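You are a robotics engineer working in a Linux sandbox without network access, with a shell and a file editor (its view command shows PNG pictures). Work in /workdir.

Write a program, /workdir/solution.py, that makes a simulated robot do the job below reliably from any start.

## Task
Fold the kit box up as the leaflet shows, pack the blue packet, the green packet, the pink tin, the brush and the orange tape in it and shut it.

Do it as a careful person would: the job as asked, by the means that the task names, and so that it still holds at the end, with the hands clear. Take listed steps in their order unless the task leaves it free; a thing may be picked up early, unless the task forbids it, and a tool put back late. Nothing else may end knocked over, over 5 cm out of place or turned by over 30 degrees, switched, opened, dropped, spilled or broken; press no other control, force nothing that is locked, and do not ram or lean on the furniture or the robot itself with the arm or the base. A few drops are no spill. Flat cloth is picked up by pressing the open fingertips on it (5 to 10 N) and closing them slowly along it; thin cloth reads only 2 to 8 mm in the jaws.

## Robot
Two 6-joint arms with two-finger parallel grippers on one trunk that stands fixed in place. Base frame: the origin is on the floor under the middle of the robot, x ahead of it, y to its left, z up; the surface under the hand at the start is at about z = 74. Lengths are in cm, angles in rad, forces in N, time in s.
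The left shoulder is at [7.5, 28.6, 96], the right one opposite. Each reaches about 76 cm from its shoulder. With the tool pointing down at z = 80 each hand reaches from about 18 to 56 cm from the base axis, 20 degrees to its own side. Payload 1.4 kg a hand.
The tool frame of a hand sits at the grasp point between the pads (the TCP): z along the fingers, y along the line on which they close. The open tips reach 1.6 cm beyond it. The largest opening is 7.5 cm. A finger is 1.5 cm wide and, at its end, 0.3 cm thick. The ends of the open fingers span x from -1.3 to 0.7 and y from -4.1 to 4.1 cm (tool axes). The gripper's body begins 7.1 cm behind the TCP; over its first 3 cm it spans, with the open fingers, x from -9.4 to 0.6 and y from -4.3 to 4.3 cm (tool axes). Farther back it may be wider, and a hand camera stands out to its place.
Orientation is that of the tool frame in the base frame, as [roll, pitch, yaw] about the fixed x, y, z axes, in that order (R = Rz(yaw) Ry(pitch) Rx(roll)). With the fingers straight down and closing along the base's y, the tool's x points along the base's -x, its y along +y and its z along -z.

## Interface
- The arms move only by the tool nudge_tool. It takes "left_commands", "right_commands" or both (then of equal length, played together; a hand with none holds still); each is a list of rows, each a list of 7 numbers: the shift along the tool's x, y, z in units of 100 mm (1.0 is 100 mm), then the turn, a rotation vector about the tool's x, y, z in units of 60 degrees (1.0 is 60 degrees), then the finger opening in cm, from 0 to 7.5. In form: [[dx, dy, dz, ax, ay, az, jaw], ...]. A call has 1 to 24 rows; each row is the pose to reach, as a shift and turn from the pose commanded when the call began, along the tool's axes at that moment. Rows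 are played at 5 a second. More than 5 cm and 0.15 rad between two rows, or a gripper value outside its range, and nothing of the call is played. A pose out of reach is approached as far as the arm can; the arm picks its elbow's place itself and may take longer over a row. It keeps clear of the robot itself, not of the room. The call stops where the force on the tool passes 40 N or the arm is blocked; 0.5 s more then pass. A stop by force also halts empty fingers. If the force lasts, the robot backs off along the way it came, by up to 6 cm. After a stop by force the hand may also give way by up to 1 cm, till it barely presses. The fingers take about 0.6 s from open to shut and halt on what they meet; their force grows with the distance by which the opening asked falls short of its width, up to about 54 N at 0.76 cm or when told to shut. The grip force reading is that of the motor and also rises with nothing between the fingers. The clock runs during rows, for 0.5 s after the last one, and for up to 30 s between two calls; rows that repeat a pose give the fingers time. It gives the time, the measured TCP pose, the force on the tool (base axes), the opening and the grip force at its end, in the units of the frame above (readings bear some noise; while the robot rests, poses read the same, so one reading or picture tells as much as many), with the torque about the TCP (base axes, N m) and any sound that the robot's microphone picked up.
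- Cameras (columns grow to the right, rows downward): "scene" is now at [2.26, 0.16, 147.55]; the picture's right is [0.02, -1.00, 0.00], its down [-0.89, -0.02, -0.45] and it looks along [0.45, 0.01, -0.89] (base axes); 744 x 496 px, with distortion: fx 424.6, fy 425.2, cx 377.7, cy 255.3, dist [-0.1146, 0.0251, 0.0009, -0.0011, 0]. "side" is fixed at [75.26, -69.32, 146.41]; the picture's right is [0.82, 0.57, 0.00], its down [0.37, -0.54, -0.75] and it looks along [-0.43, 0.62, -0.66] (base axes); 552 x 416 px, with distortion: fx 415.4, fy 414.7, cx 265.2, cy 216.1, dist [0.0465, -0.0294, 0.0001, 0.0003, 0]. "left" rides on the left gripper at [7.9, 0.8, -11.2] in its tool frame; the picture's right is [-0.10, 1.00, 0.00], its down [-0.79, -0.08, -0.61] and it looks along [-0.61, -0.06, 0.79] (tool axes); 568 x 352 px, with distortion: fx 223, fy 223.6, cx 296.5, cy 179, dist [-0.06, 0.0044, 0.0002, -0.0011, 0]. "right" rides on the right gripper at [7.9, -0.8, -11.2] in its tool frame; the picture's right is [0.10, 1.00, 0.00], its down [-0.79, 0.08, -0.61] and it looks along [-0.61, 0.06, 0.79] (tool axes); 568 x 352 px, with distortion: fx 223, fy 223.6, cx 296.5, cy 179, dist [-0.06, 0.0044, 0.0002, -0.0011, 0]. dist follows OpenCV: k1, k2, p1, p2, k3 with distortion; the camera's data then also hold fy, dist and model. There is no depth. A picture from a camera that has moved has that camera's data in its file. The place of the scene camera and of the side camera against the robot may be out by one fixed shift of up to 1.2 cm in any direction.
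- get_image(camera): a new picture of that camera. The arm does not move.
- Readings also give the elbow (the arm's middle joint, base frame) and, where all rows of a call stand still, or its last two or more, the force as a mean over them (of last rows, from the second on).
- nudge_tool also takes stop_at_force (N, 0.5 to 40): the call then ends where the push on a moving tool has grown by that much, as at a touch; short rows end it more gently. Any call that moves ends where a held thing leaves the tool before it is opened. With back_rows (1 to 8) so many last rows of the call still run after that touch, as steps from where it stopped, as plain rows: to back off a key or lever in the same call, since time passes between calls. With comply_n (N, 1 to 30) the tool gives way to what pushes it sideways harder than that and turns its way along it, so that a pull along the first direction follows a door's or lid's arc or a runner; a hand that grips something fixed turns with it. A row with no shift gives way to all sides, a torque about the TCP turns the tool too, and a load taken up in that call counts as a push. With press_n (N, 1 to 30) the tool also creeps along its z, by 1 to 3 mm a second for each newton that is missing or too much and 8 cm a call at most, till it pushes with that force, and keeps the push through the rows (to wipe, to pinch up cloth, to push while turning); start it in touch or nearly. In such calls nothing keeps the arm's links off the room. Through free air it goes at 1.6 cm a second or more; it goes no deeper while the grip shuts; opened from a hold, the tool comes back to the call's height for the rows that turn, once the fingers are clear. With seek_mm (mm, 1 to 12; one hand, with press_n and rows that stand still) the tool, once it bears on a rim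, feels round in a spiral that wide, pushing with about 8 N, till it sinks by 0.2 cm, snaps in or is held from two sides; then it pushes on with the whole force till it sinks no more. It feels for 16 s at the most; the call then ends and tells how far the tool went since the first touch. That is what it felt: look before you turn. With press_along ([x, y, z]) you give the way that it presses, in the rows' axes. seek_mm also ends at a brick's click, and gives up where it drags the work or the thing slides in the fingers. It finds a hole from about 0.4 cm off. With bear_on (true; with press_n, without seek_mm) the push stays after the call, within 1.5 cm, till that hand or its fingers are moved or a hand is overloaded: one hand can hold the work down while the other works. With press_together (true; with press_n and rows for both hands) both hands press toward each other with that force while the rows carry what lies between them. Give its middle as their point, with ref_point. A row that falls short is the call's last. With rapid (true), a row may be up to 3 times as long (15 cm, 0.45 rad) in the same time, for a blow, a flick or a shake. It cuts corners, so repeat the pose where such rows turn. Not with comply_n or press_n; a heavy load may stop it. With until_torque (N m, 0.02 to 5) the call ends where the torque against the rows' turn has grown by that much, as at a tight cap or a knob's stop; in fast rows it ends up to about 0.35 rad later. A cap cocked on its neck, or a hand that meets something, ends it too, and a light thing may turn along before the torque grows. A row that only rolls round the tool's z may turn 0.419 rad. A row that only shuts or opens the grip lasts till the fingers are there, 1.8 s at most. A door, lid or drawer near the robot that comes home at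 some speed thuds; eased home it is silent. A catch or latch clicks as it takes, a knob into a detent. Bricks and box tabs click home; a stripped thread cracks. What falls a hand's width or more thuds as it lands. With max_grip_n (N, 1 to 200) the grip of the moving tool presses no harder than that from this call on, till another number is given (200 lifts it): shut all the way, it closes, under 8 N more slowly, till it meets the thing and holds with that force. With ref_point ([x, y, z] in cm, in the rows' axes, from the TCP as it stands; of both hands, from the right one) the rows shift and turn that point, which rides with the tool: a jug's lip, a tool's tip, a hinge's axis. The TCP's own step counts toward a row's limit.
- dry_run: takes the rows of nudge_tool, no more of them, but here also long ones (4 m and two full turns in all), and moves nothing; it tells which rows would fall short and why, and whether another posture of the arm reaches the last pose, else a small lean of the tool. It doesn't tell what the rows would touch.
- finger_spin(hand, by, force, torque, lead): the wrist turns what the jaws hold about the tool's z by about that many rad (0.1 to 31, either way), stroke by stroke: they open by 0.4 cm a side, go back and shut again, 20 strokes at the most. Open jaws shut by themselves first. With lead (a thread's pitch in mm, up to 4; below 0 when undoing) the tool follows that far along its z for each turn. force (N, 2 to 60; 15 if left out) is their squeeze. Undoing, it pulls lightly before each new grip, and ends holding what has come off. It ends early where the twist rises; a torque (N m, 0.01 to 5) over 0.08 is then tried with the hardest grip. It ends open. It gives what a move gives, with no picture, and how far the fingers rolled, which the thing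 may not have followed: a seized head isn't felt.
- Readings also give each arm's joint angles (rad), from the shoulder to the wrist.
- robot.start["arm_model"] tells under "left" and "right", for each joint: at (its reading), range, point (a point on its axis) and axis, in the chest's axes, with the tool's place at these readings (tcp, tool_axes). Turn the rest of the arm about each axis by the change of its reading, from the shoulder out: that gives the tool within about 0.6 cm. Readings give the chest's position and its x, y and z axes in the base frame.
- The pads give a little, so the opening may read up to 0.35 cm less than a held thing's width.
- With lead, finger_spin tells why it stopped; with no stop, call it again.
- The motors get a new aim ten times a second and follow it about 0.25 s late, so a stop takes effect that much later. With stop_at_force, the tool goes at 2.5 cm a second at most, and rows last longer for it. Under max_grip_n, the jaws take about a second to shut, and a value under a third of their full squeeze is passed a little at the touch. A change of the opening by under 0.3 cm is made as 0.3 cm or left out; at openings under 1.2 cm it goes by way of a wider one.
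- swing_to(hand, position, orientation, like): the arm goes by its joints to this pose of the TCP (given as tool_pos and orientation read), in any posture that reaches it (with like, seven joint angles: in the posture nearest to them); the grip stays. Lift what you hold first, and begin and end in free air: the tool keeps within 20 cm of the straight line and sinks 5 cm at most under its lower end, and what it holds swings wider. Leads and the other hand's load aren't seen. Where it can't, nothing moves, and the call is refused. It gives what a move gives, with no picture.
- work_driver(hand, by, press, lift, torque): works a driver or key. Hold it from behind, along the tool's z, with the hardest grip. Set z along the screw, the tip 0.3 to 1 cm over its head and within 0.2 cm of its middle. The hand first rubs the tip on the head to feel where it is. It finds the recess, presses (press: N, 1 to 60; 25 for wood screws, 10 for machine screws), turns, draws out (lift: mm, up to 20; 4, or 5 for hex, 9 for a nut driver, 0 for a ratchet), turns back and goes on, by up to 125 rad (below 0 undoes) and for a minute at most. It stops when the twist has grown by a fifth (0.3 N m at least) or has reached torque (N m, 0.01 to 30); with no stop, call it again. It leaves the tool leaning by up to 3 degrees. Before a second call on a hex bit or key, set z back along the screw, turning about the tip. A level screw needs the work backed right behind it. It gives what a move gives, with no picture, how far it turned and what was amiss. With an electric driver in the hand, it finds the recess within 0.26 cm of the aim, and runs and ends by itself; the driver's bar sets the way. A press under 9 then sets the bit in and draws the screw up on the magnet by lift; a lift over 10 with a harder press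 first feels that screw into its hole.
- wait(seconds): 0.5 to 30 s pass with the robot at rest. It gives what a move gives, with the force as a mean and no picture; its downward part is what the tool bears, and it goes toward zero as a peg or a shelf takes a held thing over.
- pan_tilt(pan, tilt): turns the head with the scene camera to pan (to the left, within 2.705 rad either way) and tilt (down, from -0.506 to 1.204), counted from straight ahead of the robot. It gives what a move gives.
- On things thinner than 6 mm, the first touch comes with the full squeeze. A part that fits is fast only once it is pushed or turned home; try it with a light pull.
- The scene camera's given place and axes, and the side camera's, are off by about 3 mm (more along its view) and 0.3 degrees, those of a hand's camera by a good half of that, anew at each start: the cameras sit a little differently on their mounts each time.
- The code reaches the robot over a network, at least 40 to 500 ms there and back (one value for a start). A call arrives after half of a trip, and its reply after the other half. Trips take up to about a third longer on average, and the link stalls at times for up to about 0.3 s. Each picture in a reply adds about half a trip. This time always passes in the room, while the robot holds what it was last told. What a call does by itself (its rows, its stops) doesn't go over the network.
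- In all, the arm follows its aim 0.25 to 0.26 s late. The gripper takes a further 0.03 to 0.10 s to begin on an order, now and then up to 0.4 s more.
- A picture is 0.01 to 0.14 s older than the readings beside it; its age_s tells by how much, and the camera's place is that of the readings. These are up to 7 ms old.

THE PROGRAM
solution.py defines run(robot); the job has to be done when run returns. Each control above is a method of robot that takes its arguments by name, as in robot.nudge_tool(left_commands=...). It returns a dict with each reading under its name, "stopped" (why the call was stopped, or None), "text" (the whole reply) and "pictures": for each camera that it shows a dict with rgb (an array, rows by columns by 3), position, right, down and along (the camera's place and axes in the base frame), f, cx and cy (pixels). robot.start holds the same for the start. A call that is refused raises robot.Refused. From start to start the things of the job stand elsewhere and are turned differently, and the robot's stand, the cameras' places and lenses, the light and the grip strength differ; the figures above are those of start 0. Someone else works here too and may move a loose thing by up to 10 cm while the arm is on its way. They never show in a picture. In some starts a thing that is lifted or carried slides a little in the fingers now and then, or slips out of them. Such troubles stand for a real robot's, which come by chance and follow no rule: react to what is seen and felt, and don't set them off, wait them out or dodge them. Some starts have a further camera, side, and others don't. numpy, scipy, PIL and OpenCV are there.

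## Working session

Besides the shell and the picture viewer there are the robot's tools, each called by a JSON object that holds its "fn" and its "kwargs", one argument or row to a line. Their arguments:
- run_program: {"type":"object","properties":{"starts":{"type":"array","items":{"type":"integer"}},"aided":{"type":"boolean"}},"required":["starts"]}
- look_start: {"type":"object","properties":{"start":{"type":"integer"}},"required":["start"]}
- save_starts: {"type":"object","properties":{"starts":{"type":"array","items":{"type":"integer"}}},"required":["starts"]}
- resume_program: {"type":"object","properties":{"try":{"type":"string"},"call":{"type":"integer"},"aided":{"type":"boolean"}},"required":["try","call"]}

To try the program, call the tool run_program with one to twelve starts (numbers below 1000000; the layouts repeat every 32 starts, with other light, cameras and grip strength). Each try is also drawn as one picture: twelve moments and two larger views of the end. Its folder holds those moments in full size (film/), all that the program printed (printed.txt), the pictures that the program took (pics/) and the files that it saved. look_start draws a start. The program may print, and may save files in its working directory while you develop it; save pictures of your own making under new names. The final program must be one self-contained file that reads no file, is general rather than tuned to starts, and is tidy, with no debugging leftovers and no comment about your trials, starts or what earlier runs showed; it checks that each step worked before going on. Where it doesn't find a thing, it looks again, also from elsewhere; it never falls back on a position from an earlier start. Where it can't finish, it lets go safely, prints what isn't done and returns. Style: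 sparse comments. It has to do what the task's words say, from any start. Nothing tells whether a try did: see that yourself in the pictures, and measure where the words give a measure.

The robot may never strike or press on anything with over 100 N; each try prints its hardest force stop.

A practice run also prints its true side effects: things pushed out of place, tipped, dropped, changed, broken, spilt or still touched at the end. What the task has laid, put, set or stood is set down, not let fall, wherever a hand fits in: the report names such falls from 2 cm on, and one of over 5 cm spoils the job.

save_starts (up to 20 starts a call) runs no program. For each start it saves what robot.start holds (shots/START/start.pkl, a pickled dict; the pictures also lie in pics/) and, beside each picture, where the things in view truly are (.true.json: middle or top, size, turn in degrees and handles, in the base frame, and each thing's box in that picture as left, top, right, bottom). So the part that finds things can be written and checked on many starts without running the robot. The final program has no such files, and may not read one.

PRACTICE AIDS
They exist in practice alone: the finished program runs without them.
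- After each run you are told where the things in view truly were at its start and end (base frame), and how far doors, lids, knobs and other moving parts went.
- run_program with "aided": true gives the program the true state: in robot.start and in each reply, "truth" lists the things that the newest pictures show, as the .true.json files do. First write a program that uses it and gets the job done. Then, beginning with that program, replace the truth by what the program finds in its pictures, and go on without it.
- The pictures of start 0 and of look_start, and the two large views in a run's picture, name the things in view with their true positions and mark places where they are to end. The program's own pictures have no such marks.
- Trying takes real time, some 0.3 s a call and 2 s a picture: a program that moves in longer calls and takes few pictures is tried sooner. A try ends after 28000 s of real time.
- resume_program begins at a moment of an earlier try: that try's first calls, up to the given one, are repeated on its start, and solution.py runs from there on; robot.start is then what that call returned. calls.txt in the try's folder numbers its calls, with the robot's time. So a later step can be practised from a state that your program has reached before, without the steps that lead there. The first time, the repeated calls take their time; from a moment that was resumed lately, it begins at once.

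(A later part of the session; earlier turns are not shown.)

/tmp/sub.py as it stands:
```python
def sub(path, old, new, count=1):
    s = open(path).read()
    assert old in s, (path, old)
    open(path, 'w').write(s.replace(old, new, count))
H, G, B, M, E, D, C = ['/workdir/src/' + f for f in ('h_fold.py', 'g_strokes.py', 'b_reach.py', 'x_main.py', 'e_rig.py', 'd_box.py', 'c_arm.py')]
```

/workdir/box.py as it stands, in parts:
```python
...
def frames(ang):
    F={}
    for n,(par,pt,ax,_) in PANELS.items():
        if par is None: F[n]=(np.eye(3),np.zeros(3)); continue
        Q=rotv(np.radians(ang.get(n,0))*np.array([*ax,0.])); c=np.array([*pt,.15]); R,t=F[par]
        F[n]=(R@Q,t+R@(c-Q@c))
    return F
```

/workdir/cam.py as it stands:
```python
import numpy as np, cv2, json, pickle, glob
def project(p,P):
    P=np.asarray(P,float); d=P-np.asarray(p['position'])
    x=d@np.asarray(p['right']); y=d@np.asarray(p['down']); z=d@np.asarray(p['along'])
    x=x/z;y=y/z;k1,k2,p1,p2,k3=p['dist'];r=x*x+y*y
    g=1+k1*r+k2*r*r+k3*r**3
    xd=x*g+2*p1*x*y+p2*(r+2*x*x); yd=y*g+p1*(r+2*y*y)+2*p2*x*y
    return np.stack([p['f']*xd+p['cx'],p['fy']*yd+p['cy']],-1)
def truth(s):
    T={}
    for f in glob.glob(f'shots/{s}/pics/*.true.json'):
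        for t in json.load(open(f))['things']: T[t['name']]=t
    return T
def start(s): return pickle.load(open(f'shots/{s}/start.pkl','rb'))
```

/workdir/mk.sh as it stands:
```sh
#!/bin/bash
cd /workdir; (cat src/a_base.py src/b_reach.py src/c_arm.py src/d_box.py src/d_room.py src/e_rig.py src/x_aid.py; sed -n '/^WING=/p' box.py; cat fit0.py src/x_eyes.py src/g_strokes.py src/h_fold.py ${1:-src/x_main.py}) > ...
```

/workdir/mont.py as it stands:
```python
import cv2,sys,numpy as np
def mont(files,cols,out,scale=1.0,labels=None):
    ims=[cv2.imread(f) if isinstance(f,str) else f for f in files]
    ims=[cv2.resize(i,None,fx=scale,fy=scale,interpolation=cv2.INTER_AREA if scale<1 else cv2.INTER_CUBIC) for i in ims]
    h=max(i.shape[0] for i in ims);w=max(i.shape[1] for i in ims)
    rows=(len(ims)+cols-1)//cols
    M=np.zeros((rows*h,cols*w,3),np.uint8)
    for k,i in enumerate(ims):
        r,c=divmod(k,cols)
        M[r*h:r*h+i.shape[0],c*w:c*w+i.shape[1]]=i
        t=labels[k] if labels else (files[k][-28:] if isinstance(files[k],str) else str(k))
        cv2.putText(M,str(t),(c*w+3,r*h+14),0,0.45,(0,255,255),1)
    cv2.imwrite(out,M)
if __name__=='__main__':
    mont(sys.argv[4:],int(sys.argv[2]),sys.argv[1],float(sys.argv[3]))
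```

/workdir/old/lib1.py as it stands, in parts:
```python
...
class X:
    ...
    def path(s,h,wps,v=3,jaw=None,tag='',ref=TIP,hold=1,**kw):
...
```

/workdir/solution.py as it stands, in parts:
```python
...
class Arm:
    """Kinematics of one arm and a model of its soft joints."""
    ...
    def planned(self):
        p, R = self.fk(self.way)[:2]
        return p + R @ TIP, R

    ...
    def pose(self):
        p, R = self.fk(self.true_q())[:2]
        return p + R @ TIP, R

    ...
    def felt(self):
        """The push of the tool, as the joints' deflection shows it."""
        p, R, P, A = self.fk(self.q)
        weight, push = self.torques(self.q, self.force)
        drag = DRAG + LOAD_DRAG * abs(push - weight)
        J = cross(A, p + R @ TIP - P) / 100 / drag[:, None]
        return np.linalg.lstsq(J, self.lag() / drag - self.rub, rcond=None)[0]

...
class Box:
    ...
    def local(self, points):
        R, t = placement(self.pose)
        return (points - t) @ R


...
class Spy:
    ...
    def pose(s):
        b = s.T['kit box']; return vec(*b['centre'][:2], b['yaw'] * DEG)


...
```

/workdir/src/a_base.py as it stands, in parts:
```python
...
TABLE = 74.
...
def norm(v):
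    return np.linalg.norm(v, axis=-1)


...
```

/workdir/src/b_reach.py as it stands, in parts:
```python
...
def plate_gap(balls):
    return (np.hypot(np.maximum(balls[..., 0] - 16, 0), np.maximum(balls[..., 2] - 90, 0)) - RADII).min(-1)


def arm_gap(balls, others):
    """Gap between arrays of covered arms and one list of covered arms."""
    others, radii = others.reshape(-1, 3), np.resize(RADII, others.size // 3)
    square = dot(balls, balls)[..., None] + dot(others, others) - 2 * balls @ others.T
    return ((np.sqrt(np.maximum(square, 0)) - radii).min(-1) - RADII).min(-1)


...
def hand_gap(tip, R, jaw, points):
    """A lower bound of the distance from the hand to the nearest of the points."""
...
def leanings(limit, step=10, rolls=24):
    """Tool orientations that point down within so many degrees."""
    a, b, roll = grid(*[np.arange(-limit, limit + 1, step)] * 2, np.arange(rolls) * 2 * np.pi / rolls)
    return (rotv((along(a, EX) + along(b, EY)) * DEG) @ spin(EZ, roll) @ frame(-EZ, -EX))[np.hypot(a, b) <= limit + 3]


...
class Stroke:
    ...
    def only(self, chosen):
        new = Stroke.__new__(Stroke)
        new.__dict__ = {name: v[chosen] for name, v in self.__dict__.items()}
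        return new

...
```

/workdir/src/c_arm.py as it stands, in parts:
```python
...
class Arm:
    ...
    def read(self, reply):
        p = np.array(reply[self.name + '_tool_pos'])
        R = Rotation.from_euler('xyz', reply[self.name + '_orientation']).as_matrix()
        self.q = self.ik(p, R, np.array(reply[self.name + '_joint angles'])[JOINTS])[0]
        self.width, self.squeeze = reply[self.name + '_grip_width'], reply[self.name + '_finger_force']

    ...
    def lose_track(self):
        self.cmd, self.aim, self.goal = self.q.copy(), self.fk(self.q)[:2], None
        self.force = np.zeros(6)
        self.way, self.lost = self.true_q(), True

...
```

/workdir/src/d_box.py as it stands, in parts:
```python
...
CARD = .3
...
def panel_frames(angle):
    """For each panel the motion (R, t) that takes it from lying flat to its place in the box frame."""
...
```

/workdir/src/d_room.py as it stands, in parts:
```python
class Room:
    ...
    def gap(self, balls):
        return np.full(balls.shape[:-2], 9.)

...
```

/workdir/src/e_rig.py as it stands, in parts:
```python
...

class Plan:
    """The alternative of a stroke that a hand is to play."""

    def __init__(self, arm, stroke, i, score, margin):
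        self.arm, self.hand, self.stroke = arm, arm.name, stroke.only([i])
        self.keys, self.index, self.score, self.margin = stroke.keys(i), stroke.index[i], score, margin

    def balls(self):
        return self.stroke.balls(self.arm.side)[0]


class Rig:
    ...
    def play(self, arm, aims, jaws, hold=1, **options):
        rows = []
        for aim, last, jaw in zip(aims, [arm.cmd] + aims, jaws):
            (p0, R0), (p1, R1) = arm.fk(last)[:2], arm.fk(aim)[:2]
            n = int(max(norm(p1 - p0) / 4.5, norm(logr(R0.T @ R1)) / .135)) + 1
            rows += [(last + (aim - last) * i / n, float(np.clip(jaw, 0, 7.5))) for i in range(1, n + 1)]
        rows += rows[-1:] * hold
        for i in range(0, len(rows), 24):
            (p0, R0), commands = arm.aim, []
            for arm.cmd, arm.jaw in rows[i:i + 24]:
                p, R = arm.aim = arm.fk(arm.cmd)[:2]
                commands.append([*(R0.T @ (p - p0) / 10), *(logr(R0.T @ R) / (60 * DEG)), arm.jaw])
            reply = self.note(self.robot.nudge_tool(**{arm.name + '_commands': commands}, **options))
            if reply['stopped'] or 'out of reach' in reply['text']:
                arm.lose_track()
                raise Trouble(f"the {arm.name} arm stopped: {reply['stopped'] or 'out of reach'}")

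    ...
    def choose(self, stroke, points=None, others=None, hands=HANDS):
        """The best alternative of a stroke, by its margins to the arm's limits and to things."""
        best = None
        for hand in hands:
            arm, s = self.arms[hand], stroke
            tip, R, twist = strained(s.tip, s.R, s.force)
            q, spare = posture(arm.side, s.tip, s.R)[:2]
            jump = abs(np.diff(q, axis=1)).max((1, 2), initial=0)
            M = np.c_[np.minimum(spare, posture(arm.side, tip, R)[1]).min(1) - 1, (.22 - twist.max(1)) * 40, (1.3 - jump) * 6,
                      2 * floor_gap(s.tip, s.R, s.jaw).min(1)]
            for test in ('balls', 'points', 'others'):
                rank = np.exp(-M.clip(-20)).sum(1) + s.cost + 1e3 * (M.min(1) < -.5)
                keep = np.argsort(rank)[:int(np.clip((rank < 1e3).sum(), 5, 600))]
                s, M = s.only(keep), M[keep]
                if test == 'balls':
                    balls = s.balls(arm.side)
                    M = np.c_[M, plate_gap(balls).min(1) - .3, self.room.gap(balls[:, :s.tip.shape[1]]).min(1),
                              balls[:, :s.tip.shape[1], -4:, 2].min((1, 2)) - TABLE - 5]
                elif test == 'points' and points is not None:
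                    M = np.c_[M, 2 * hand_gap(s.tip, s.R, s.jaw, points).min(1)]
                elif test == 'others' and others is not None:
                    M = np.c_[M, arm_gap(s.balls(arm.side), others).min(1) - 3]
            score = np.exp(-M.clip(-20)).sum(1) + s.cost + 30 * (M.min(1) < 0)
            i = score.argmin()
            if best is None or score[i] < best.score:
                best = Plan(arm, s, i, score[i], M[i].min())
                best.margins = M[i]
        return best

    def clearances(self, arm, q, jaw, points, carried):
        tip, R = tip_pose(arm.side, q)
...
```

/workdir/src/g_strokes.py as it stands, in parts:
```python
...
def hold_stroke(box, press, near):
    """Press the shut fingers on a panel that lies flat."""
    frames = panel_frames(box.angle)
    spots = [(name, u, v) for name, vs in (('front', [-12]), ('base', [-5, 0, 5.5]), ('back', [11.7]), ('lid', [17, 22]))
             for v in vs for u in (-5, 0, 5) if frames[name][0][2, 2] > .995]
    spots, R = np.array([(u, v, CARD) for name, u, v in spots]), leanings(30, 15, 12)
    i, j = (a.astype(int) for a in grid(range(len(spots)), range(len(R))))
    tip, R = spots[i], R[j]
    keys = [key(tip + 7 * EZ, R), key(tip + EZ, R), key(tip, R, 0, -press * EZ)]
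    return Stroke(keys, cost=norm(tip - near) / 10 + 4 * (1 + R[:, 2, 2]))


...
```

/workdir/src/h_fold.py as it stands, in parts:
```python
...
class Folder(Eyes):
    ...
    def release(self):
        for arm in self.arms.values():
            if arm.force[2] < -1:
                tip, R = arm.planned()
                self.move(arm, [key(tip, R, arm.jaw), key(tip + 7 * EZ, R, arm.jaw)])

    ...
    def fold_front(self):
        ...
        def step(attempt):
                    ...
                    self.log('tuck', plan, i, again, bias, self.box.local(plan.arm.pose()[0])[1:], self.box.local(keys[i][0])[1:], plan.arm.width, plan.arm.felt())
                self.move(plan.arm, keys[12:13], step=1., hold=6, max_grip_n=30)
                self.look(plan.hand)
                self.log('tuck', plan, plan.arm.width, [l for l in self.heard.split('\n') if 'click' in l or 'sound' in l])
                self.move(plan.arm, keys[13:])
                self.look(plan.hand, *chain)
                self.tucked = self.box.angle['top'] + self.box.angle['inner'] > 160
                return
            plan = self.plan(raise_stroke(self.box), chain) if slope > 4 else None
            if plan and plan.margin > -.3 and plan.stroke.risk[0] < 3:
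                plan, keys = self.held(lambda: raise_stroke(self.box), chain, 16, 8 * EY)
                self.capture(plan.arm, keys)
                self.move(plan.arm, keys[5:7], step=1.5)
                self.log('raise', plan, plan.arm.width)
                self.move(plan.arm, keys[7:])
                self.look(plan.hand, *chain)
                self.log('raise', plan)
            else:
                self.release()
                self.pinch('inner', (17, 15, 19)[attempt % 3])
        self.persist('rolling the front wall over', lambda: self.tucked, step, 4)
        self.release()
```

View /workdir/runs/040_start27/film.png

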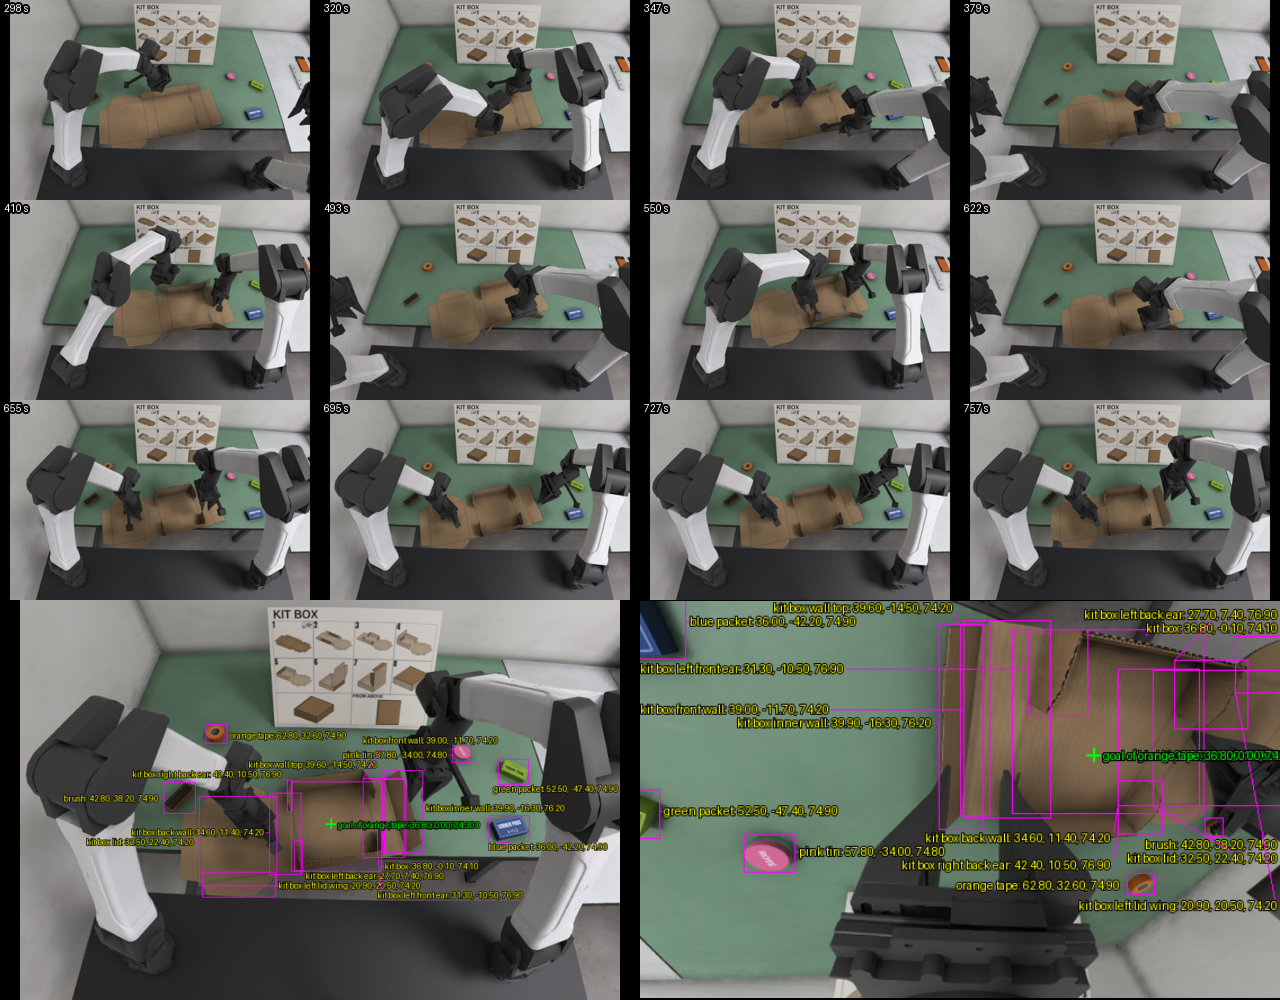

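```bash
cd /workdir; ls runs/040_start27/pics | grep png | tail -24 | tr '\n' ' '; grep -n "" runs/040_start27/calls.txt | tail -62 | cut -c1-170
```

```text
408_left.png 411_scene.png 412_right.png 418_scene.png 419_right.png 424_scene.png 425_right.png 433_scene.png 434_right.png 437_scene.png 438_left.png 441_scene.png 442_right.png 455_scene.png 458_scene.png 459_left.png 462_scene.png 463_right.png 470_scene.png 471_right.png 473_scene.png 474_right.png 481_scene.png 482_right.png 387:387 658.1 s wait
388:388 661.9 s nudge_tool
389:389 663.3 s nudge_tool
390:390 663.4 s get_image
391:391 663.5 s get_image
392:392 665.2 s nudge_tool
393:393 667.4 s nudge_tool
394:394 673.6 s nudge_tool
395:395 676.1 s nudge_tool
396:396 677.3 s nudge_tool
397:397 678.9 s nudge_tool
398:398 681.5 s nudge_tool
399:399 681.6 s get_image
400:400 681.8 s get_image
401:401 685.7 s nudge_tool
402:402 688.5 s nudge_tool
403:403 688.6 s get_image
404:404 688.8 s get_image
405:405 691.7 s nudge_tool
406:406 695.3 s nudge_tool
407:407 695.4 s get_image
408:408 695.5 s get_image
409:409 697.0 s nudge_tool
410:410 698.4 s nudge_tool
411:411 699.8 s nudge_tool
412:412 701.6 s nudge_tool
413:413 703.5 s nudge_tool
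414:414 705.3 s nudge_tool
415:415 706.7 s nudge_tool
416:416 708.9 s nudge_tool
417:417 709.9 s nudge_tool
418:418 711.3 s nudge_tool
419:419 713.5 s nudge_tool
420:420 714.3 s swing_to
421:421 714.4 s get_image
422:422 718.9 s nudge_tool
423:423 720.1 s nudge_tool
424:424 720.2 s get_image
425:425 720.3 s get_image
426:426 723.3 s nudge_tool
427:427 727.2 s nudge_tool
428:428 727.3 s get_image
429:429 727.5 s get_image
430:430 729.0 s nudge_tool
431:431 730.4 s nudge_tool
432:432 731.8 s nudge_tool
433:433 733.6 s nudge_tool
434:434 737.8 s nudge_tool
435:435 741.0 s nudge_tool
436:436 741.1 s get_image
437:437 741.2 s get_image
438:438 743.7 s nudge_tool
439:439 743.8 s get_image
440:440 744.0 s get_image
441:441 745.7 s nudge_tool
442:442 747.1 s nudge_tool
443:443 748.5 s nudge_tool
444:444 749.9 s nudge_tool
445:445 753.7 s nudge_tool
446:446 757.1 s nudge_tool
447:447 757.2 s get_image
448:448 757.3 s get_image
```

```bash
cd /workdir; P=runs/040_start27/pics; python3 mont.py v/a.png 3 0.75 $P/433_scene.png $P/434_right.png $P/441_scene.png $P/442_right.png $P/455_scene.png $P/462_scene.png $P/463_right.png $P/470_scene.png $P/471_right.png; ls runs/040_start27 runs/040_start27/film
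```

```text
runs/040_start27:
calls.txt
film
film.png
look0167.pkl
look0171.pkl
look0175.pkl
look0178.pkl
look0181.pkl
look0184.pkl
look0187.pkl
look0190.pkl
look0193.pkl
look0196.pkl
look0201.pkl
look0204.pkl
look0208.pkl
look0212.pkl
look0215.pkl
look0218.pkl
look0221.pkl
look0224.pkl
look0227.pkl
look0230.pkl
look0233.pkl
look0240.pkl
look0245.pkl
look0248.pkl
look0253.pkl
look0257.pkl
look0261.pkl
look0268.pkl
look0274.pkl
look0279.pkl
look0282.pkl
look0286.pkl
look0292.pkl
look0298.pkl
look0303.pkl
look0306.pkl
look0310.pkl
look0317.pkl
look0323.pkl
look0327.pkl
look0333.pkl
look0338.pkl
look0343.pkl
look0348.pkl
look0353.pkl
look0360.pkl
look0365.pkl
look0370.pkl
look0374.pkl
look0378.pkl
look0385.pkl
look0391.pkl
look0400.pkl
look0404.pkl
look0408.pkl
look0421.pkl
look0425.pkl
look0429.pkl
look0437.pkl
look0440.pkl
look0448.pkl
pics
printed.txt
solution.py

runs/040_start27/film:
00_298s.png
01_320s.png
02_347s.png
03_379s.png
04_410s.png
05_493s.png
06_550s.png
07_622s.png
08_655s.png
09_695s.png
10_727s.png
11_757s.png
```

View /workdir/v/a.png

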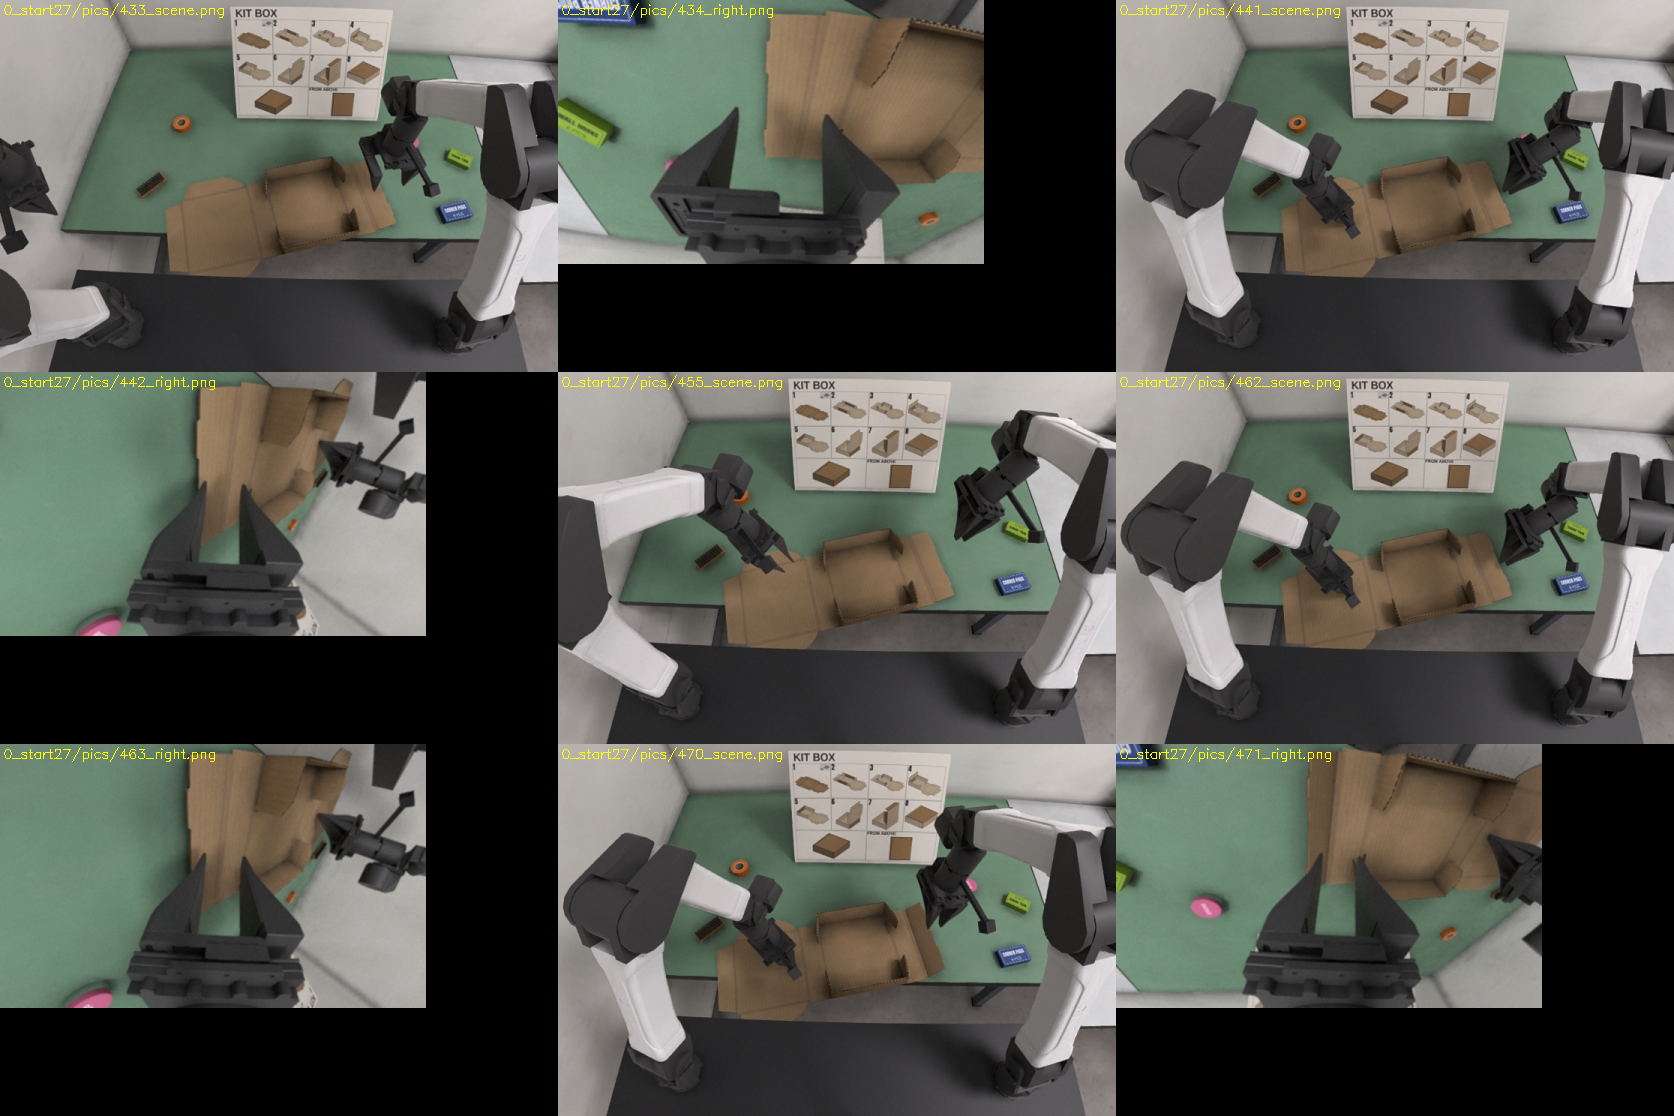

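```bash
cd /workdir; cat > /tmp/l.py <<'E'
import sys,pickle,numpy as np,importlib.util,glob
sys.path.append('/workdir')
spec=importlib.util.spec_from_file_location('sol','/workdir/solution.py'); S=importlib.util.module_from_spec(spec); spec.loader.exec_module(S)
def load(f):
    D=pickle.load(open(f,'rb')); A={}
    for h,d in D['arms'].items():
        a=S.Arm.__new__(S.Arm); a.__dict__.update(d); A[h]=a
    return D,A
if __name__=='__main__':
  for f in sys.argv[1:]:
    D,A=load(f); b=S.Box(D['pose']); print(f[-8:-4],D['pose']/[1,1,S.DEG])
    for h,a in A.items(): print('   ',h,b.local(a.pose()[0]),a.pose()[0],'plan',a.planned()[0],a.force[:3],a.felt(),a.pose()[1][:,2]*10)
E
python3 /tmp/l.py runs/040_start27/look04{25,29,37,40,48}.pkl; grep -n "raise\|tuck" runs/034_start27/printed.txt runs/03[5-9]*/printed.txt | cut -c1-220 | head
```

```text
0425 [36.8 -4.6 15. ]
    left [ 0.8 15.2 11. ] [33.6 10.3 85. ] plan [32.4 11.8 81.3] [0. 0. 0.] [  2.1 -11.7 -29.3] [ 0.8 -4.  -9.1]
    right [-22.8 -32.7  23. ] [ 23.3 -42.   97. ] plan [ 23.2 -42.   97. ] [0. 0. 0.] [-0.1  0.1  0.2] [ 1.6 -1.2 -9.8]
0429 [36.8 -4.6 15. ]
    left [-0.3 17.7  0.9] [31.9 12.4 74.9] plan [32.4 11.8 74.3] [  0.   0. -16.] [  0.6  -3.8 -25.6] [ 0.3 -2.3 -9.7]
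    right [ -2.4 -18.7   4.5] [ 39.3 -23.3  78.5] plan [ 39.4 -23.6  78.8] [0. 0. 0.] [ 0.6 -2.   2.3] [-1.9  6.8 -7.1]
0437 [36.5 -2.8 13. ]
    left [-1.1 15.9  0.8] [31.8 12.4 74.8] plan [32.4 11.8 74.3] [  0.   0. -16.] [  0.6  -3.6 -25.2] [ 0.3 -2.3 -9.7]
    right [ -2.  -15.7  11.2] [ 38.1 -18.6  85.2] plan [ 38.1 -18.6  85.2] [0. 0. 0.] [ 0.1  0.2 -1.3] [-0.6  2.  -9.8]
0440 [36.5 -2.8 13. ]
    left [-1.1 15.9  0.8] [31.8 12.4 74.8] plan [32.4 11.8 74.3] [  0.   0. -16.] [  0.6  -3.5 -25. ] [ 0.3 -2.3 -9.7]
    right [ -2.6 -16.7   7.5] [ 37.7 -19.6  81.5] plan [ 37.9 -19.4  81.7] [0. 0. 0.] [ 0.   0.7 -0.3] [-1.4  6.  -7.9]
0448 [36.8 -0.1 11. ]
    left [-2.5 13.3  0.8] [31.8 12.4 74.8] plan [32.4 11.8 74.3] [  0.   0. -16.] [  0.5  -3.5 -24.9] [ 0.3 -2.3 -9.7]
    right [ -2.8 -16.4  11.1] [ 37.2 -16.8  85.1] plan [ 37.3 -16.8  85.2] [0. 0. 0.] [ 0.  -0.2  0.8] [-0.5  2.  -9.8]
runs/034_start27/printed.txt:28:274 509s raise r m2.3 0.18 | [37.2 -0.3  3. ] fro=87 top=24 inn=15 s+=75 fe+=82 be+=82 s-=74 fe-=90 be-=83
runs/034_start27/printed.txt:29:277 512s raise r m2.3 | [37.2 -0.3  3. ] fro=41 top=12 inn=7 s+=75 fe+=82 be+=82 s-=74 fe-=84 be-=83
runs/034_start27/printed.txt:30:282 519s tuck r m4.9 2 [ -0.2 -17.3   5.6] [ -0.  -17.2   5.7] 4.39 [-0.2  0.3 -0.3] | [37.2 -0.3  3. ] fro=42 top=12 inn=7 s+=75 fe+=82 be+=82 s-=74 fe-=84 be-=83
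runs/034_start27/printed.txt:31:285 522s tuck r m4.9 3 [-0.2 -9.5  6.4] [-0.  -9.2  7.6] 4.36 [-0.5  1.9  0.3] | [37.2 -0.3  3. ] fro=94 top=17 inn=10 s+=75 fe+=104 be+=82 s-=74 fe-=104 be-=83
runs/034_start27/printed.txt:32:288 523s tuck r m4.9 4 [-0.2 -8.3  5.6] [ 0.  -7.9  6.5] 4.39 [-0.2  2.4 -6. ] | [37.2 -0.3  3. ] fro=99 top=30 inn=17 s+=75 fe+=130 be+=82 s-=74 fe-=127 be-=83
runs/034_start27/printed.txt:33:291 524s tuck r m4.9 5 [-0.2 -7.6  4.8] [-0.  -7.3  5.1] 4.43 [  0.1   1.1 -11.2] | [37.2 -0.3  3. ] fro=103 top=46 inn=18 s+=75 fe+=144 be+=82 s-=74 fe-=138 be-=83
runs/034_start27/printed.txt:34:294 526s tuck r m4.9 6 [-0.2 -7.5  4.7] [-0.  -7.3  4. ] 4.43 [  0.4   2.8 -16.6] | [37.2 -0.3  3. ] fro=104 top=47 inn=18 s+=75 fe+=143 be+=82 s-=74 fe-=146 be-=83
runs/034_start27/printed.txt:35:297 528s tuck r m4.9 7 [-0.3 -7.1  4.9] [ 0.  -7.4  3.2] 3.78 [  0.8   3.1 -18.8] | [37.2 -0.3  3. ] fro=104 top=48 inn=17 s+=75 fe+=147 be+=82 s-=74 fe-=146 be-=83
runs/034_start27/printed.txt:36:300 529s tuck r m4.9 8 [-0.2 -6.9  5.1] [ 0.  -7.7  2.5] 2.92 [  1.2   2.2 -21.2] | [37.2 -0.3  3. ] fro=105 top=50 inn=17 s+=75 fe+=147 be+=82 s-=74 fe-=148 be-=83
runs/034_start27/printed.txt:37:303 531s tuck r m4.9 9 [-0.2 -6.5  5.2] [-0.  -8.2  2.1] 2.05 [  1.6   0.4 -20.3] | [37.2 -0.3  3. ] fro=104 top=50 inn=17 s+=75 fe+=147 be+=82 s-=74 fe-=149 be-=83
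```

```bash
cd /workdir; cat > /tmp/p.py <<'E'
from sys import path; path.append('/tmp')
from sub import *
sub(E, """                arm.lose_track()
""", """                for each in self.arms.values():
                    each.lose_track()
""")
sub(G, """    frames = panel_frames(box.angle)
    spots = [(name, u, v) for name, vs in (('front', [-12]), ('base', [-5, 0, 5.5]), ('back', [11.7]), ('lid', [17, 22]))
             for v in vs for u in (-5, 0, 5) if frames[name][0][2, 2] > .995]
    spots, R = np.array([(u, v, CARD) for name, u, v in spots]), leanings(30, 15, 12)
""", """    frames = panel_frames(box.angle)
    spots = [(u, v, CARD) for name, vs in (('front', [-12]), ('base', [-5, 0, 3, 5.5]), ('back', [11.7]), ('lid', [17, 22]))
             for v in vs for u in (-5, 0, 5) if frames[name][0][2, 2] > .995 and (name == 'base' or press < 12)]
    spots, R = np.array(spots), leanings(30, 15, 12)
""")
E
python3 /tmp/p.py; ./mk.sh; python3 mock.py 27 2>&1 | grep -v "flat r\|tuck r" | tail -12 | cut -c1-200
```

```text
  File "/workdir/solution.py", line 1255, in run
    t = time.process_time(); f(); job.checkpoint(n); print('cpu %.0f' % (time.process_time() - t))
                             ~^^
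  File "/workdir/solution.py", line 1245, in flat
    job.suit(flatten_stroke(job.box, n, True)); job.flatten(n)
                                                ~~~~~~~~~~~^^^
  File "/workdir/solution.py", line 1113, in flatten
    plan, keys = self.held(lambda: flatten_stroke(self.box, name), family(name), 16, PANELS[name].crease * EY)
                 ~~~~~~~~~^^^^^^^^^^^^^^^^^^^^^^^^^^^^^^^^^^^^^^^^^^^^^^^^^^^^^^^^^^^^^^^^^^^^^^^^^^^^^^^^^^^^
  File "/workdir/solution.py", line 1159, in held
    raise Trouble('no postures for both hands')
sol.Trouble: no postures for both hands
```

```bash
cd /workdir; cat > /tmp/p.py <<'E'
from sys import path; path.append('/tmp')
from sub import *
sub(G, """ > .995 and (name == 'base' or press < 12)]""", """ > .995]""")
sub(G, """cost=norm(tip - near) / 10 + 4 * (1 + R[:, 2, 2]))""", """cost=norm(tip - near) / 10 + 4 * (1 + R[:, 2, 2]) + (abs(tip[:, 1]) > 9) * press / 8)""")
E
python3 /tmp/p.py; ./mk.sh; python3 mock.py 27 2>&1 | grep -v "flat r\|tuck r" | tail -12 | cut -c1-200
```

```text
  File "/workdir/solution.py", line 1255, in run
    t = time.process_time(); f(); job.checkpoint(n); print('cpu %.0f' % (time.process_time() - t))
                             ~^^
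  File "/workdir/solution.py", line 1245, in flat
    job.suit(flatten_stroke(job.box, n, True)); job.flatten(n)
                                                ~~~~~~~~~~~^^^
  File "/workdir/solution.py", line 1113, in flatten
    plan, keys = self.held(lambda: flatten_stroke(self.box, name), family(name), 16, PANELS[name].crease * EY)
                 ~~~~~~~~~^^^^^^^^^^^^^^^^^^^^^^^^^^^^^^^^^^^^^^^^^^^^^^^^^^^^^^^^^^^^^^^^^^^^^^^^^^^^^^^^^^^^
  File "/workdir/solution.py", line 1159, in held
    raise Trouble('no postures for both hands')
sol.Trouble: no postures for both hands
```

```bash
cd /workdir; python3 mock.py 27 2>&1 | head -30 | cut -c1-200; git status 2>/dev/null | head -3
```

```text
checkpoint cal call 1
cpu 0
5 12s slide l m5.5 [44.3 -5.6  0.1] [40.3 -5.6  0.1] | [40.3 -5.6  5. ] 
14 33s pinch r m1.9 side- 0.22 0.22 | [40.3 -5.6  5. ] s-=10
21 44s pinch r m1.9 side- 0.22 0.22 | [40.3 -5.6  5. ] s-=18
30 70s roll r m0.7 side- [138.] 0.22 | [40.3 -5.6  5. ] s-=72
39 93s roll l m1.3 side- [151.] 0.22 | [40.3 -5.6  5. ] s-=79
43 103s slide l m3.9 [40.3 -5.6  0.1] [36.3 -2.6  0.2] | [36.3 -2.6 13. ] s-=79
50 116s pinch l m1.9 side+ 0.22 0.22 | [36.3 -2.6 13. ] s+=10 s-=79
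57 128s pinch l m2.0 side+ 0.22 0.22 | [36.3 -2.6 13. ] s+=18 s-=79
64 144s roll l m0.8 side+ [151.] 0.22 | [36.3 -2.6 13. ] s+=79 s-=79
checkpoint sides call 65
cpu 4
68 153s   hold r m1.3 [-8.7  7.9 -4. ] | [36.3 -2.6 13. ] s+=79 s-=79
70 156s   flat r m1.3 2 [12.3 -6.9  5. ] [11.9 -7.   4.2] 0.22 [-0.6 -0.6  2.4] | [36.3 -2.6 13. ] s+=79 s-=79
71 158s   flat r m1.3 3 [ 9.7 -6.9  4.7] [10.5 -7.   4.3] 0.22 [-0.4 -0.5  2.3] | [36.3 -2.6 13. ] s+=79 s-=79
72 159s   flat r m1.3 4 [ 6.9 -7.1  3.8] [ 8.8 -7.   4. ] 0.22 [-0.5 -0.6  2.4] | [36.3 -2.6 13. ] s+=79 s-=79
73 160s   flat r m1.3 5 [ 4.3 -7.5  2. ] [ 7.6 -7.   3.2] 0.22 [-0.5 -0.4  2.4] | [36.3 -2.6 13. ] s+=79 s-=79
74 162s   flat r m1.3 6 [ 1.1 -8.8 -1.3] [ 7.1 -7.   2.5] 0.22 [-0.3 -0.1  1.6] | [36.3 -2.6 13. ] s+=79 s-=79
75 163s   flat r m1.3 7 [ -0.9 -10.   -4.2] [ 6.6 -7.   1.7] 0.22 [-0.1 -0.   2. ] | [36.3 -2.6 13. ] s+=79 s-=79
76 164s   flat r m1.3 8 [ -0.5 -10.   -5.3] [ 6.3 -7.   0.7] 0.22 [-0.1 -0.1  2.9] | [36.3 -2.6 13. ] s+=79 s-=79
77 167s flatten r m1.3 side+ | [36.3 -2.6 13. ] s+=90 s-=79
Traceback (most recent call last):
  File "/workdir/mock.py", line 47, in <module>
    m=Mock(int(sys.argv[1])); S.run(m); print('calls',m.n,'time',round(m.t))
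                              ~~~~~^^^
  File "/workdir/solution.py", line 1255, in run
    t = time.process_time(); f(); job.checkpoint(n); print('cpu %.0f' % (time.process_time() - t))
                             ~^^
  File "/workdir/solution.py", line 1245, in flat
```

```bash
cd /workdir; cat > /tmp/p.py <<'E'
from sys import path; path.append('/tmp')
from sub import *
s=open(E).read()
a=s.index("            for test in ('balls', 'points', 'others'):"); b=s.index("        return best\n\n    def clearances")
s=s[:a]+"""            rank = badness(M) + s.cost
            order = np.argsort(rank)
            for first in range(0, len(order), 250):
                keep = order[first:first + 250]
                if best and rank[keep[0]] > min(best.score, 30):
                    break
                part = s.only(keep)
                balls = part.balls(arm.side)
                planned = balls[:, :s.tip.shape[1]]
                margins = [M[keep], plate_gap(balls).min(1) - .3, self.room.gap(planned).min(1),
                           planned[..., -4:, 2].min((1, 2)) - TABLE - 5]
                if points is not None:
                    margins.append(2 * hand_gap(part.tip, part.R, part.jaw, points).min(1))
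                if others is not None:
                    margins.append(arm_gap(balls, others).min(1) - 3)
                margins = np.column_stack(margins)
                score = badness(margins) + part.cost
                i = score.argmin()
                if best is None or score[i] < best.score:
                    best = Plan(arm, part, i, score[i], margins[i].min())
                    best.margins = margins[i]
"""+s[b:]
s=s.replace("class Plan:", """def badness(margins):
    return np.exp(-margins.clip(-20)).sum(1) + 25 * (margins.min(1) < 0)


class Plan:""")
open(E,'w').write(s)
E
python3 /tmp/p.py; ./mk.sh; python3 mock.py 27 2>&1 | grep -v "flat r\|tuck r" | tail -22 | cut -c1-160
```

```text
64 144s roll l m0.8 side+ [151.] 0.22 | [36.3 -2.6 13. ] s+=79 s-=79
checkpoint sides call 65
cpu 3
68 153s   hold r m1.3 [-8.7  7.9 -4. ] | [36.3 -2.6 13. ] s+=79 s-=79
77 167s flatten r m1.3 side+ | [36.3 -2.6 13. ] s+=90 s-=79
83 188s   hold r m2.2 [-1.2 15.9 -3.3] | [36.3 -2.6 13. ] s+=90 s-=79
92 202s flatten r m2.2 side- | [36.3 -2.6 13. ] s+=90 s-=90
checkpoint flat call 94
cpu 2
100 221s slide l m5.0 [36.3 -2.6  0.2] [38.3 -2.6 -0.1] | [38.3 -2.6 -3. ] s+=90 s-=90
110 254s ear l m1.3 back ear+ [162.] 0.22 | [38.3 -2.6 -3. ] s+=90 be+=84 s-=90
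120 285s ear l m1.4 back ear- [162.] 0.22 | [38.3 -2.6 -3. ] s+=90 be+=84 s-=90 be-=84
130 316s ear r m3.5 front ear+ [162.] 0.22 | [38.3 -2.6 -3. ] s+=90 fe+=84 be+=84 s-=90 be-=84
140 346s ear r m1.9 front ear- [162.] 0.22 | [38.3 -2.6 -3. ] s+=90 fe+=84 be+=84 s-=90 fe-=84 be-=84
checkpoint ears call 142
cpu 3
150 364s pinch r m2.1 inner 0.22 0.22 | [38.3 -2.6 -3. ] inn=10 s+=90 fe+=84 be+=84 s-=90 fe-=84 be-=84
159 387s raise r m2.2 0.22 | [38.3 -2.6 -3. ] inn~10 s+~90 fe+~84 be+~84 s-~90 fe-~84 be-~84
160 390s raise r m2.2 | [38.3 -2.6 -3. ] fro=47 top=8 inn=8 s+=90 fe+=84 be+=84 s-=90 fe-=84 be-=84
checkpoint front call 199
cpu 1
calls 199 time 424
```

```bash
cd /workdir; cat > /tmp/p.py <<'E'
from sys import path; path.append('/tmp')
from sub import *
sub(H,"if slope > 4 else None","if slope > 9 else None")
sub(H,"step, 4)\n        self.release()","step, 5)\n        self.release()")
E
python3 /tmp/p.py; ./mk.sh; python3 mock.py 27 2>&1 | tail -2
```

```text
cpu 1
calls 199 time 424
```

{"fn": "resume_program", "kwargs": {
  "try": "040_start27",
  "call": 387,
  "aided": true
}}

```text
start 27: the program crashed; ended at 780 s after 92 calls; force stops 0; side effects: wj kit front is still touched; wj kit inner is still touched; picture: runs/041_start27/film.png
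truly, at the start (base frame, cm): kit box middle [44.3, -5.6, 74.1], turned 5.0 degrees; blue packet middle [36.0, -42.2, 74.9], turned -77.0 degrees; kit box inside top [44.3, -5.4, 74.3], turned 5.0 degrees; green packet middle [52.5, -47.4, 74.9], turned 61.0 degrees; pink tin middle [57.8, -34.0, 74.8], turned 19.0 degrees; brush middle [42.0, 37.0, 74.9], turned -46.0 degrees; orange tape middle [62.8, 32.6, 74.9], turned -150.0 degrees; kit box lid flap middle [41.6, 28.0, 74.1], turned to 0.0 degrees (shut 90.0, open 0.0); kit box left lid wing middle [30.8, 16.7, 74.1], turned to 0.0 degrees (shut 90.0, open 0.0); kit box lid middle [42.5, 17.3, 74.1], turned to 0.0 degrees (shut 90.0, open 0.0); kit box left front ear middle [32.6, -18.3, 74.1], turned to -0.0 degrees (shut 90.0, open 0.0); kit box inner wall middle [45.7, -23.0, 74.1], turned to -0.0 degrees (shut 90.0, open 0.0); kit box right lid wing middle [54.1, 18.6, 74.1], turned to 0.0 degrees (shut 90.0, open 0.0); kit box wall top middle [45.4, -20.1, 74.1], turned to -0.0 degrees (shut 90.0, open 0.0); kit box left back ear middle [30.7, 5.1, 74.1], turned to 0.0 degrees (shut 90.0, open 0.0)
truly, at the end (base frame, cm): kit box middle [27.8, -38.3, 91.4], turned -36.0 degrees; blue packet middle [36.0, -42.2, 74.9], turned -77.0 degrees; kit box inside top [27.9, -38.1, 91.5], turned -36.0 degrees; green packet middle [52.5, -47.4, 74.9], turned 61.0 degrees; pink tin middle [57.8, -34.0, 74.8], turned 19.0 degrees; brush middle [42.2, 37.2, 74.9], turned -44.0 degrees; orange tape middle [62.8, 32.6, 74.9], turned -150.0 degrees; kit box front wall middle [21.9, -43.9, 98.5], turned to 53.6 degrees (shut 90.0, open 0.0); kit box inner wall middle [22.8, -41.7, 101.1], turned to 87.8 degrees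 (shut 90.0, open 0.0); kit box wall top middle [21.3, -43.7, 101.3], turned to 21.5 degrees (shut 90.0, open 0.0); kit box left front ear middle [17.1, -38.4, 96.7], turned to 85.4 degrees (shut 90.0, open 0.0); kit box right front ear middle [28.7, -46.8, 99.8], turned to 85.3 degrees (shut 90.0, open 0.0); kit box left side middle [20.1, -31.0, 91.5], turned to 87.2 degrees (shut 90.0, open 0.0); kit box right side middle [36.4, -42.8, 95.7], turned to 87.1 degrees (shut 90.0, open 0.0); kit box left back ear middle [27.8, -26.8, 87.6], turned to 83.1 degrees (shut 90.0, open 0.0); kit box right back ear middle [39.7, -35.2, 90.5], turned to 79.1 degrees (shut 90.0, open 0.0)
truly, parts that move: kit box lid flap turns from 90 (shut) to 0 (open) degrees: 0 at the start, 0 to 0 on the way, 0 at the end; kit box left lid wing turns from 90 (shut) to 0 (open) degrees: 0 at the start, 0 to 0 on the way, 0 at the end; kit box lid turns from 90 (shut) to 0 (open) degrees: 0 at the start, -0.2 to 2.8 on the way, 2.8 at the end; kit box left front ear turns from 90 (shut) to 0 (open) degrees: -0 at the start, -56.7 to 160.3 on the way, 85.4 at the end; kit box inner wall turns from 90 (shut) to 0 (open) degrees: -0 at the start, -0 to 120 on the way, 87.8 at the end; kit box right lid wing turns from 90 (shut) to 0 (open) degrees: 0 at the start, 0 to 0.5 on the way, 0.4 at the end; kit box wall top turns from 90 (shut) to 0 (open) degrees: -0 at the start, -0.1 to 41.2 on the way, 21.5 at the end; kit box left back ear turns from 90 (shut) to 0 (open) degrees: 0 at the start, -65.1 to 160.9 on the way, 83.1 at the end
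resumed /workdir/ck/040_start27_ears.pkl
400 683s pinch r m1.8 inner 5.8 3.46 | [37.1 -4.7 14. ] inn=5 s+=86 fe+=69 be+=80 s-=86 fe-=83 be-=84
412 703s pinch r m1.9 inner 6.37 4.82 | [36.9 -3.8 14. ] top=4 inn=7 s+=86 fe+=69 be+=79 s-=86 fe-=83 be-=83
425 728s raise r m2.9 0.22 | [36.9 -3.8 14. ] fro=89 top=16 inn=19 s+~86 fe+~69 be+=79 s-=85 fe-=90 be-=83
428 731s raise r m2.9 | [36.9 -3.8 14. ] fro=43 top=8 inn=11 s+~86 fe+~69 be+=79 s-=85 fe-=84 be-=83
437 739s tuck r m5.1 5 1 -0.23 [-10.7   7.8] [-10.6   7.9] 5.18 [-0.2  1.3 -0.5] | [36.9 -3.8 14. ] fro=84 top=12 inn=15 s+~86 fe+=88 be+=79 s-~85 fe-=89 be-=83
441 742s tuck r m5.1 6 1 -0.03 [-8.6  6.9] [-8.4  6.9] 5.18 [-0.5  2.2 -4.9] | [36.9 -3.8 14. ] fro=91 top=23 inn=25 s+~86 fe+=94 be+=79 s-~85 fe-=100 be-=83
446 745s tuck r m5.1 7 2 0.67 [-7.6  5. ] [-7.4  5.4] 4.9 [-0.   0.4 -6.9] | [36.9 -3.8 14. ] fro=91 top=41 inn=46 s+~86 fe+=97 be+=79 s-~85 fe-=102 be-=83
451 749s tuck r m5.1 8 2 1.5 [-7.3  3.1] [-7.3  4. ] 4.9 [-0.1  0.2 -7.1] | [36.9 -3.8 14. ] fro=91 top=34 inn=87 s+~86 fe+=93 be+=79 s-~85 fe-=93 be-=83
456 752s tuck r m5.1 9 2 0.24 [-7.1  1.9] [-7.3  2.9] 4.25 [ 0.3 -1.4 -3.7] | [36.9 -3.8 14. ] fro=90 top=36 inn=100 s+~86 fe+=91 be+=79 s-~85 fe-=91 be-=83
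461 756s tuck r m5.1 10 2 -0.54 [-7.5  1.3] [-7.7  1.9] 3.1 [ 0.3 -0.9 -3.2] | [36.9 -3.8 14. ] fro=89 top=38 inn=111 s+~86 fe+=90 be+=79 s-~85 fe-=90 be-=83
rolling the front wall over: the right arm stopped: stopped in row 3 (right hand): the held thing left the tool; the commanded pose is now the measured one
rolling the front wall over: no posture for the stroke
Traceback (most recent call last):
  File "solution.py", line 1263, in run
    t = time.process_time(); f(); job.checkpoint(n); print('cpu %.0f' % (time.process_time() - t))
                             ~^^
  File "solution.py", line 1242, in fold_front
    self.persist('rolling the front wall over', lambda: self.tucked, step, 5)
    ~~~~~~~~~~~~^^^^^^^^^^^^^^^^^^^^^^^^^^^^^^^^^^^^^^^^^^^^^^^^^^^^^^^^^^^^^
  File "solution.py", line 1146, in persist
    raise Trouble(what + ' is not done')
<run_path>.Trouble: rolling the front wall over is not done
```

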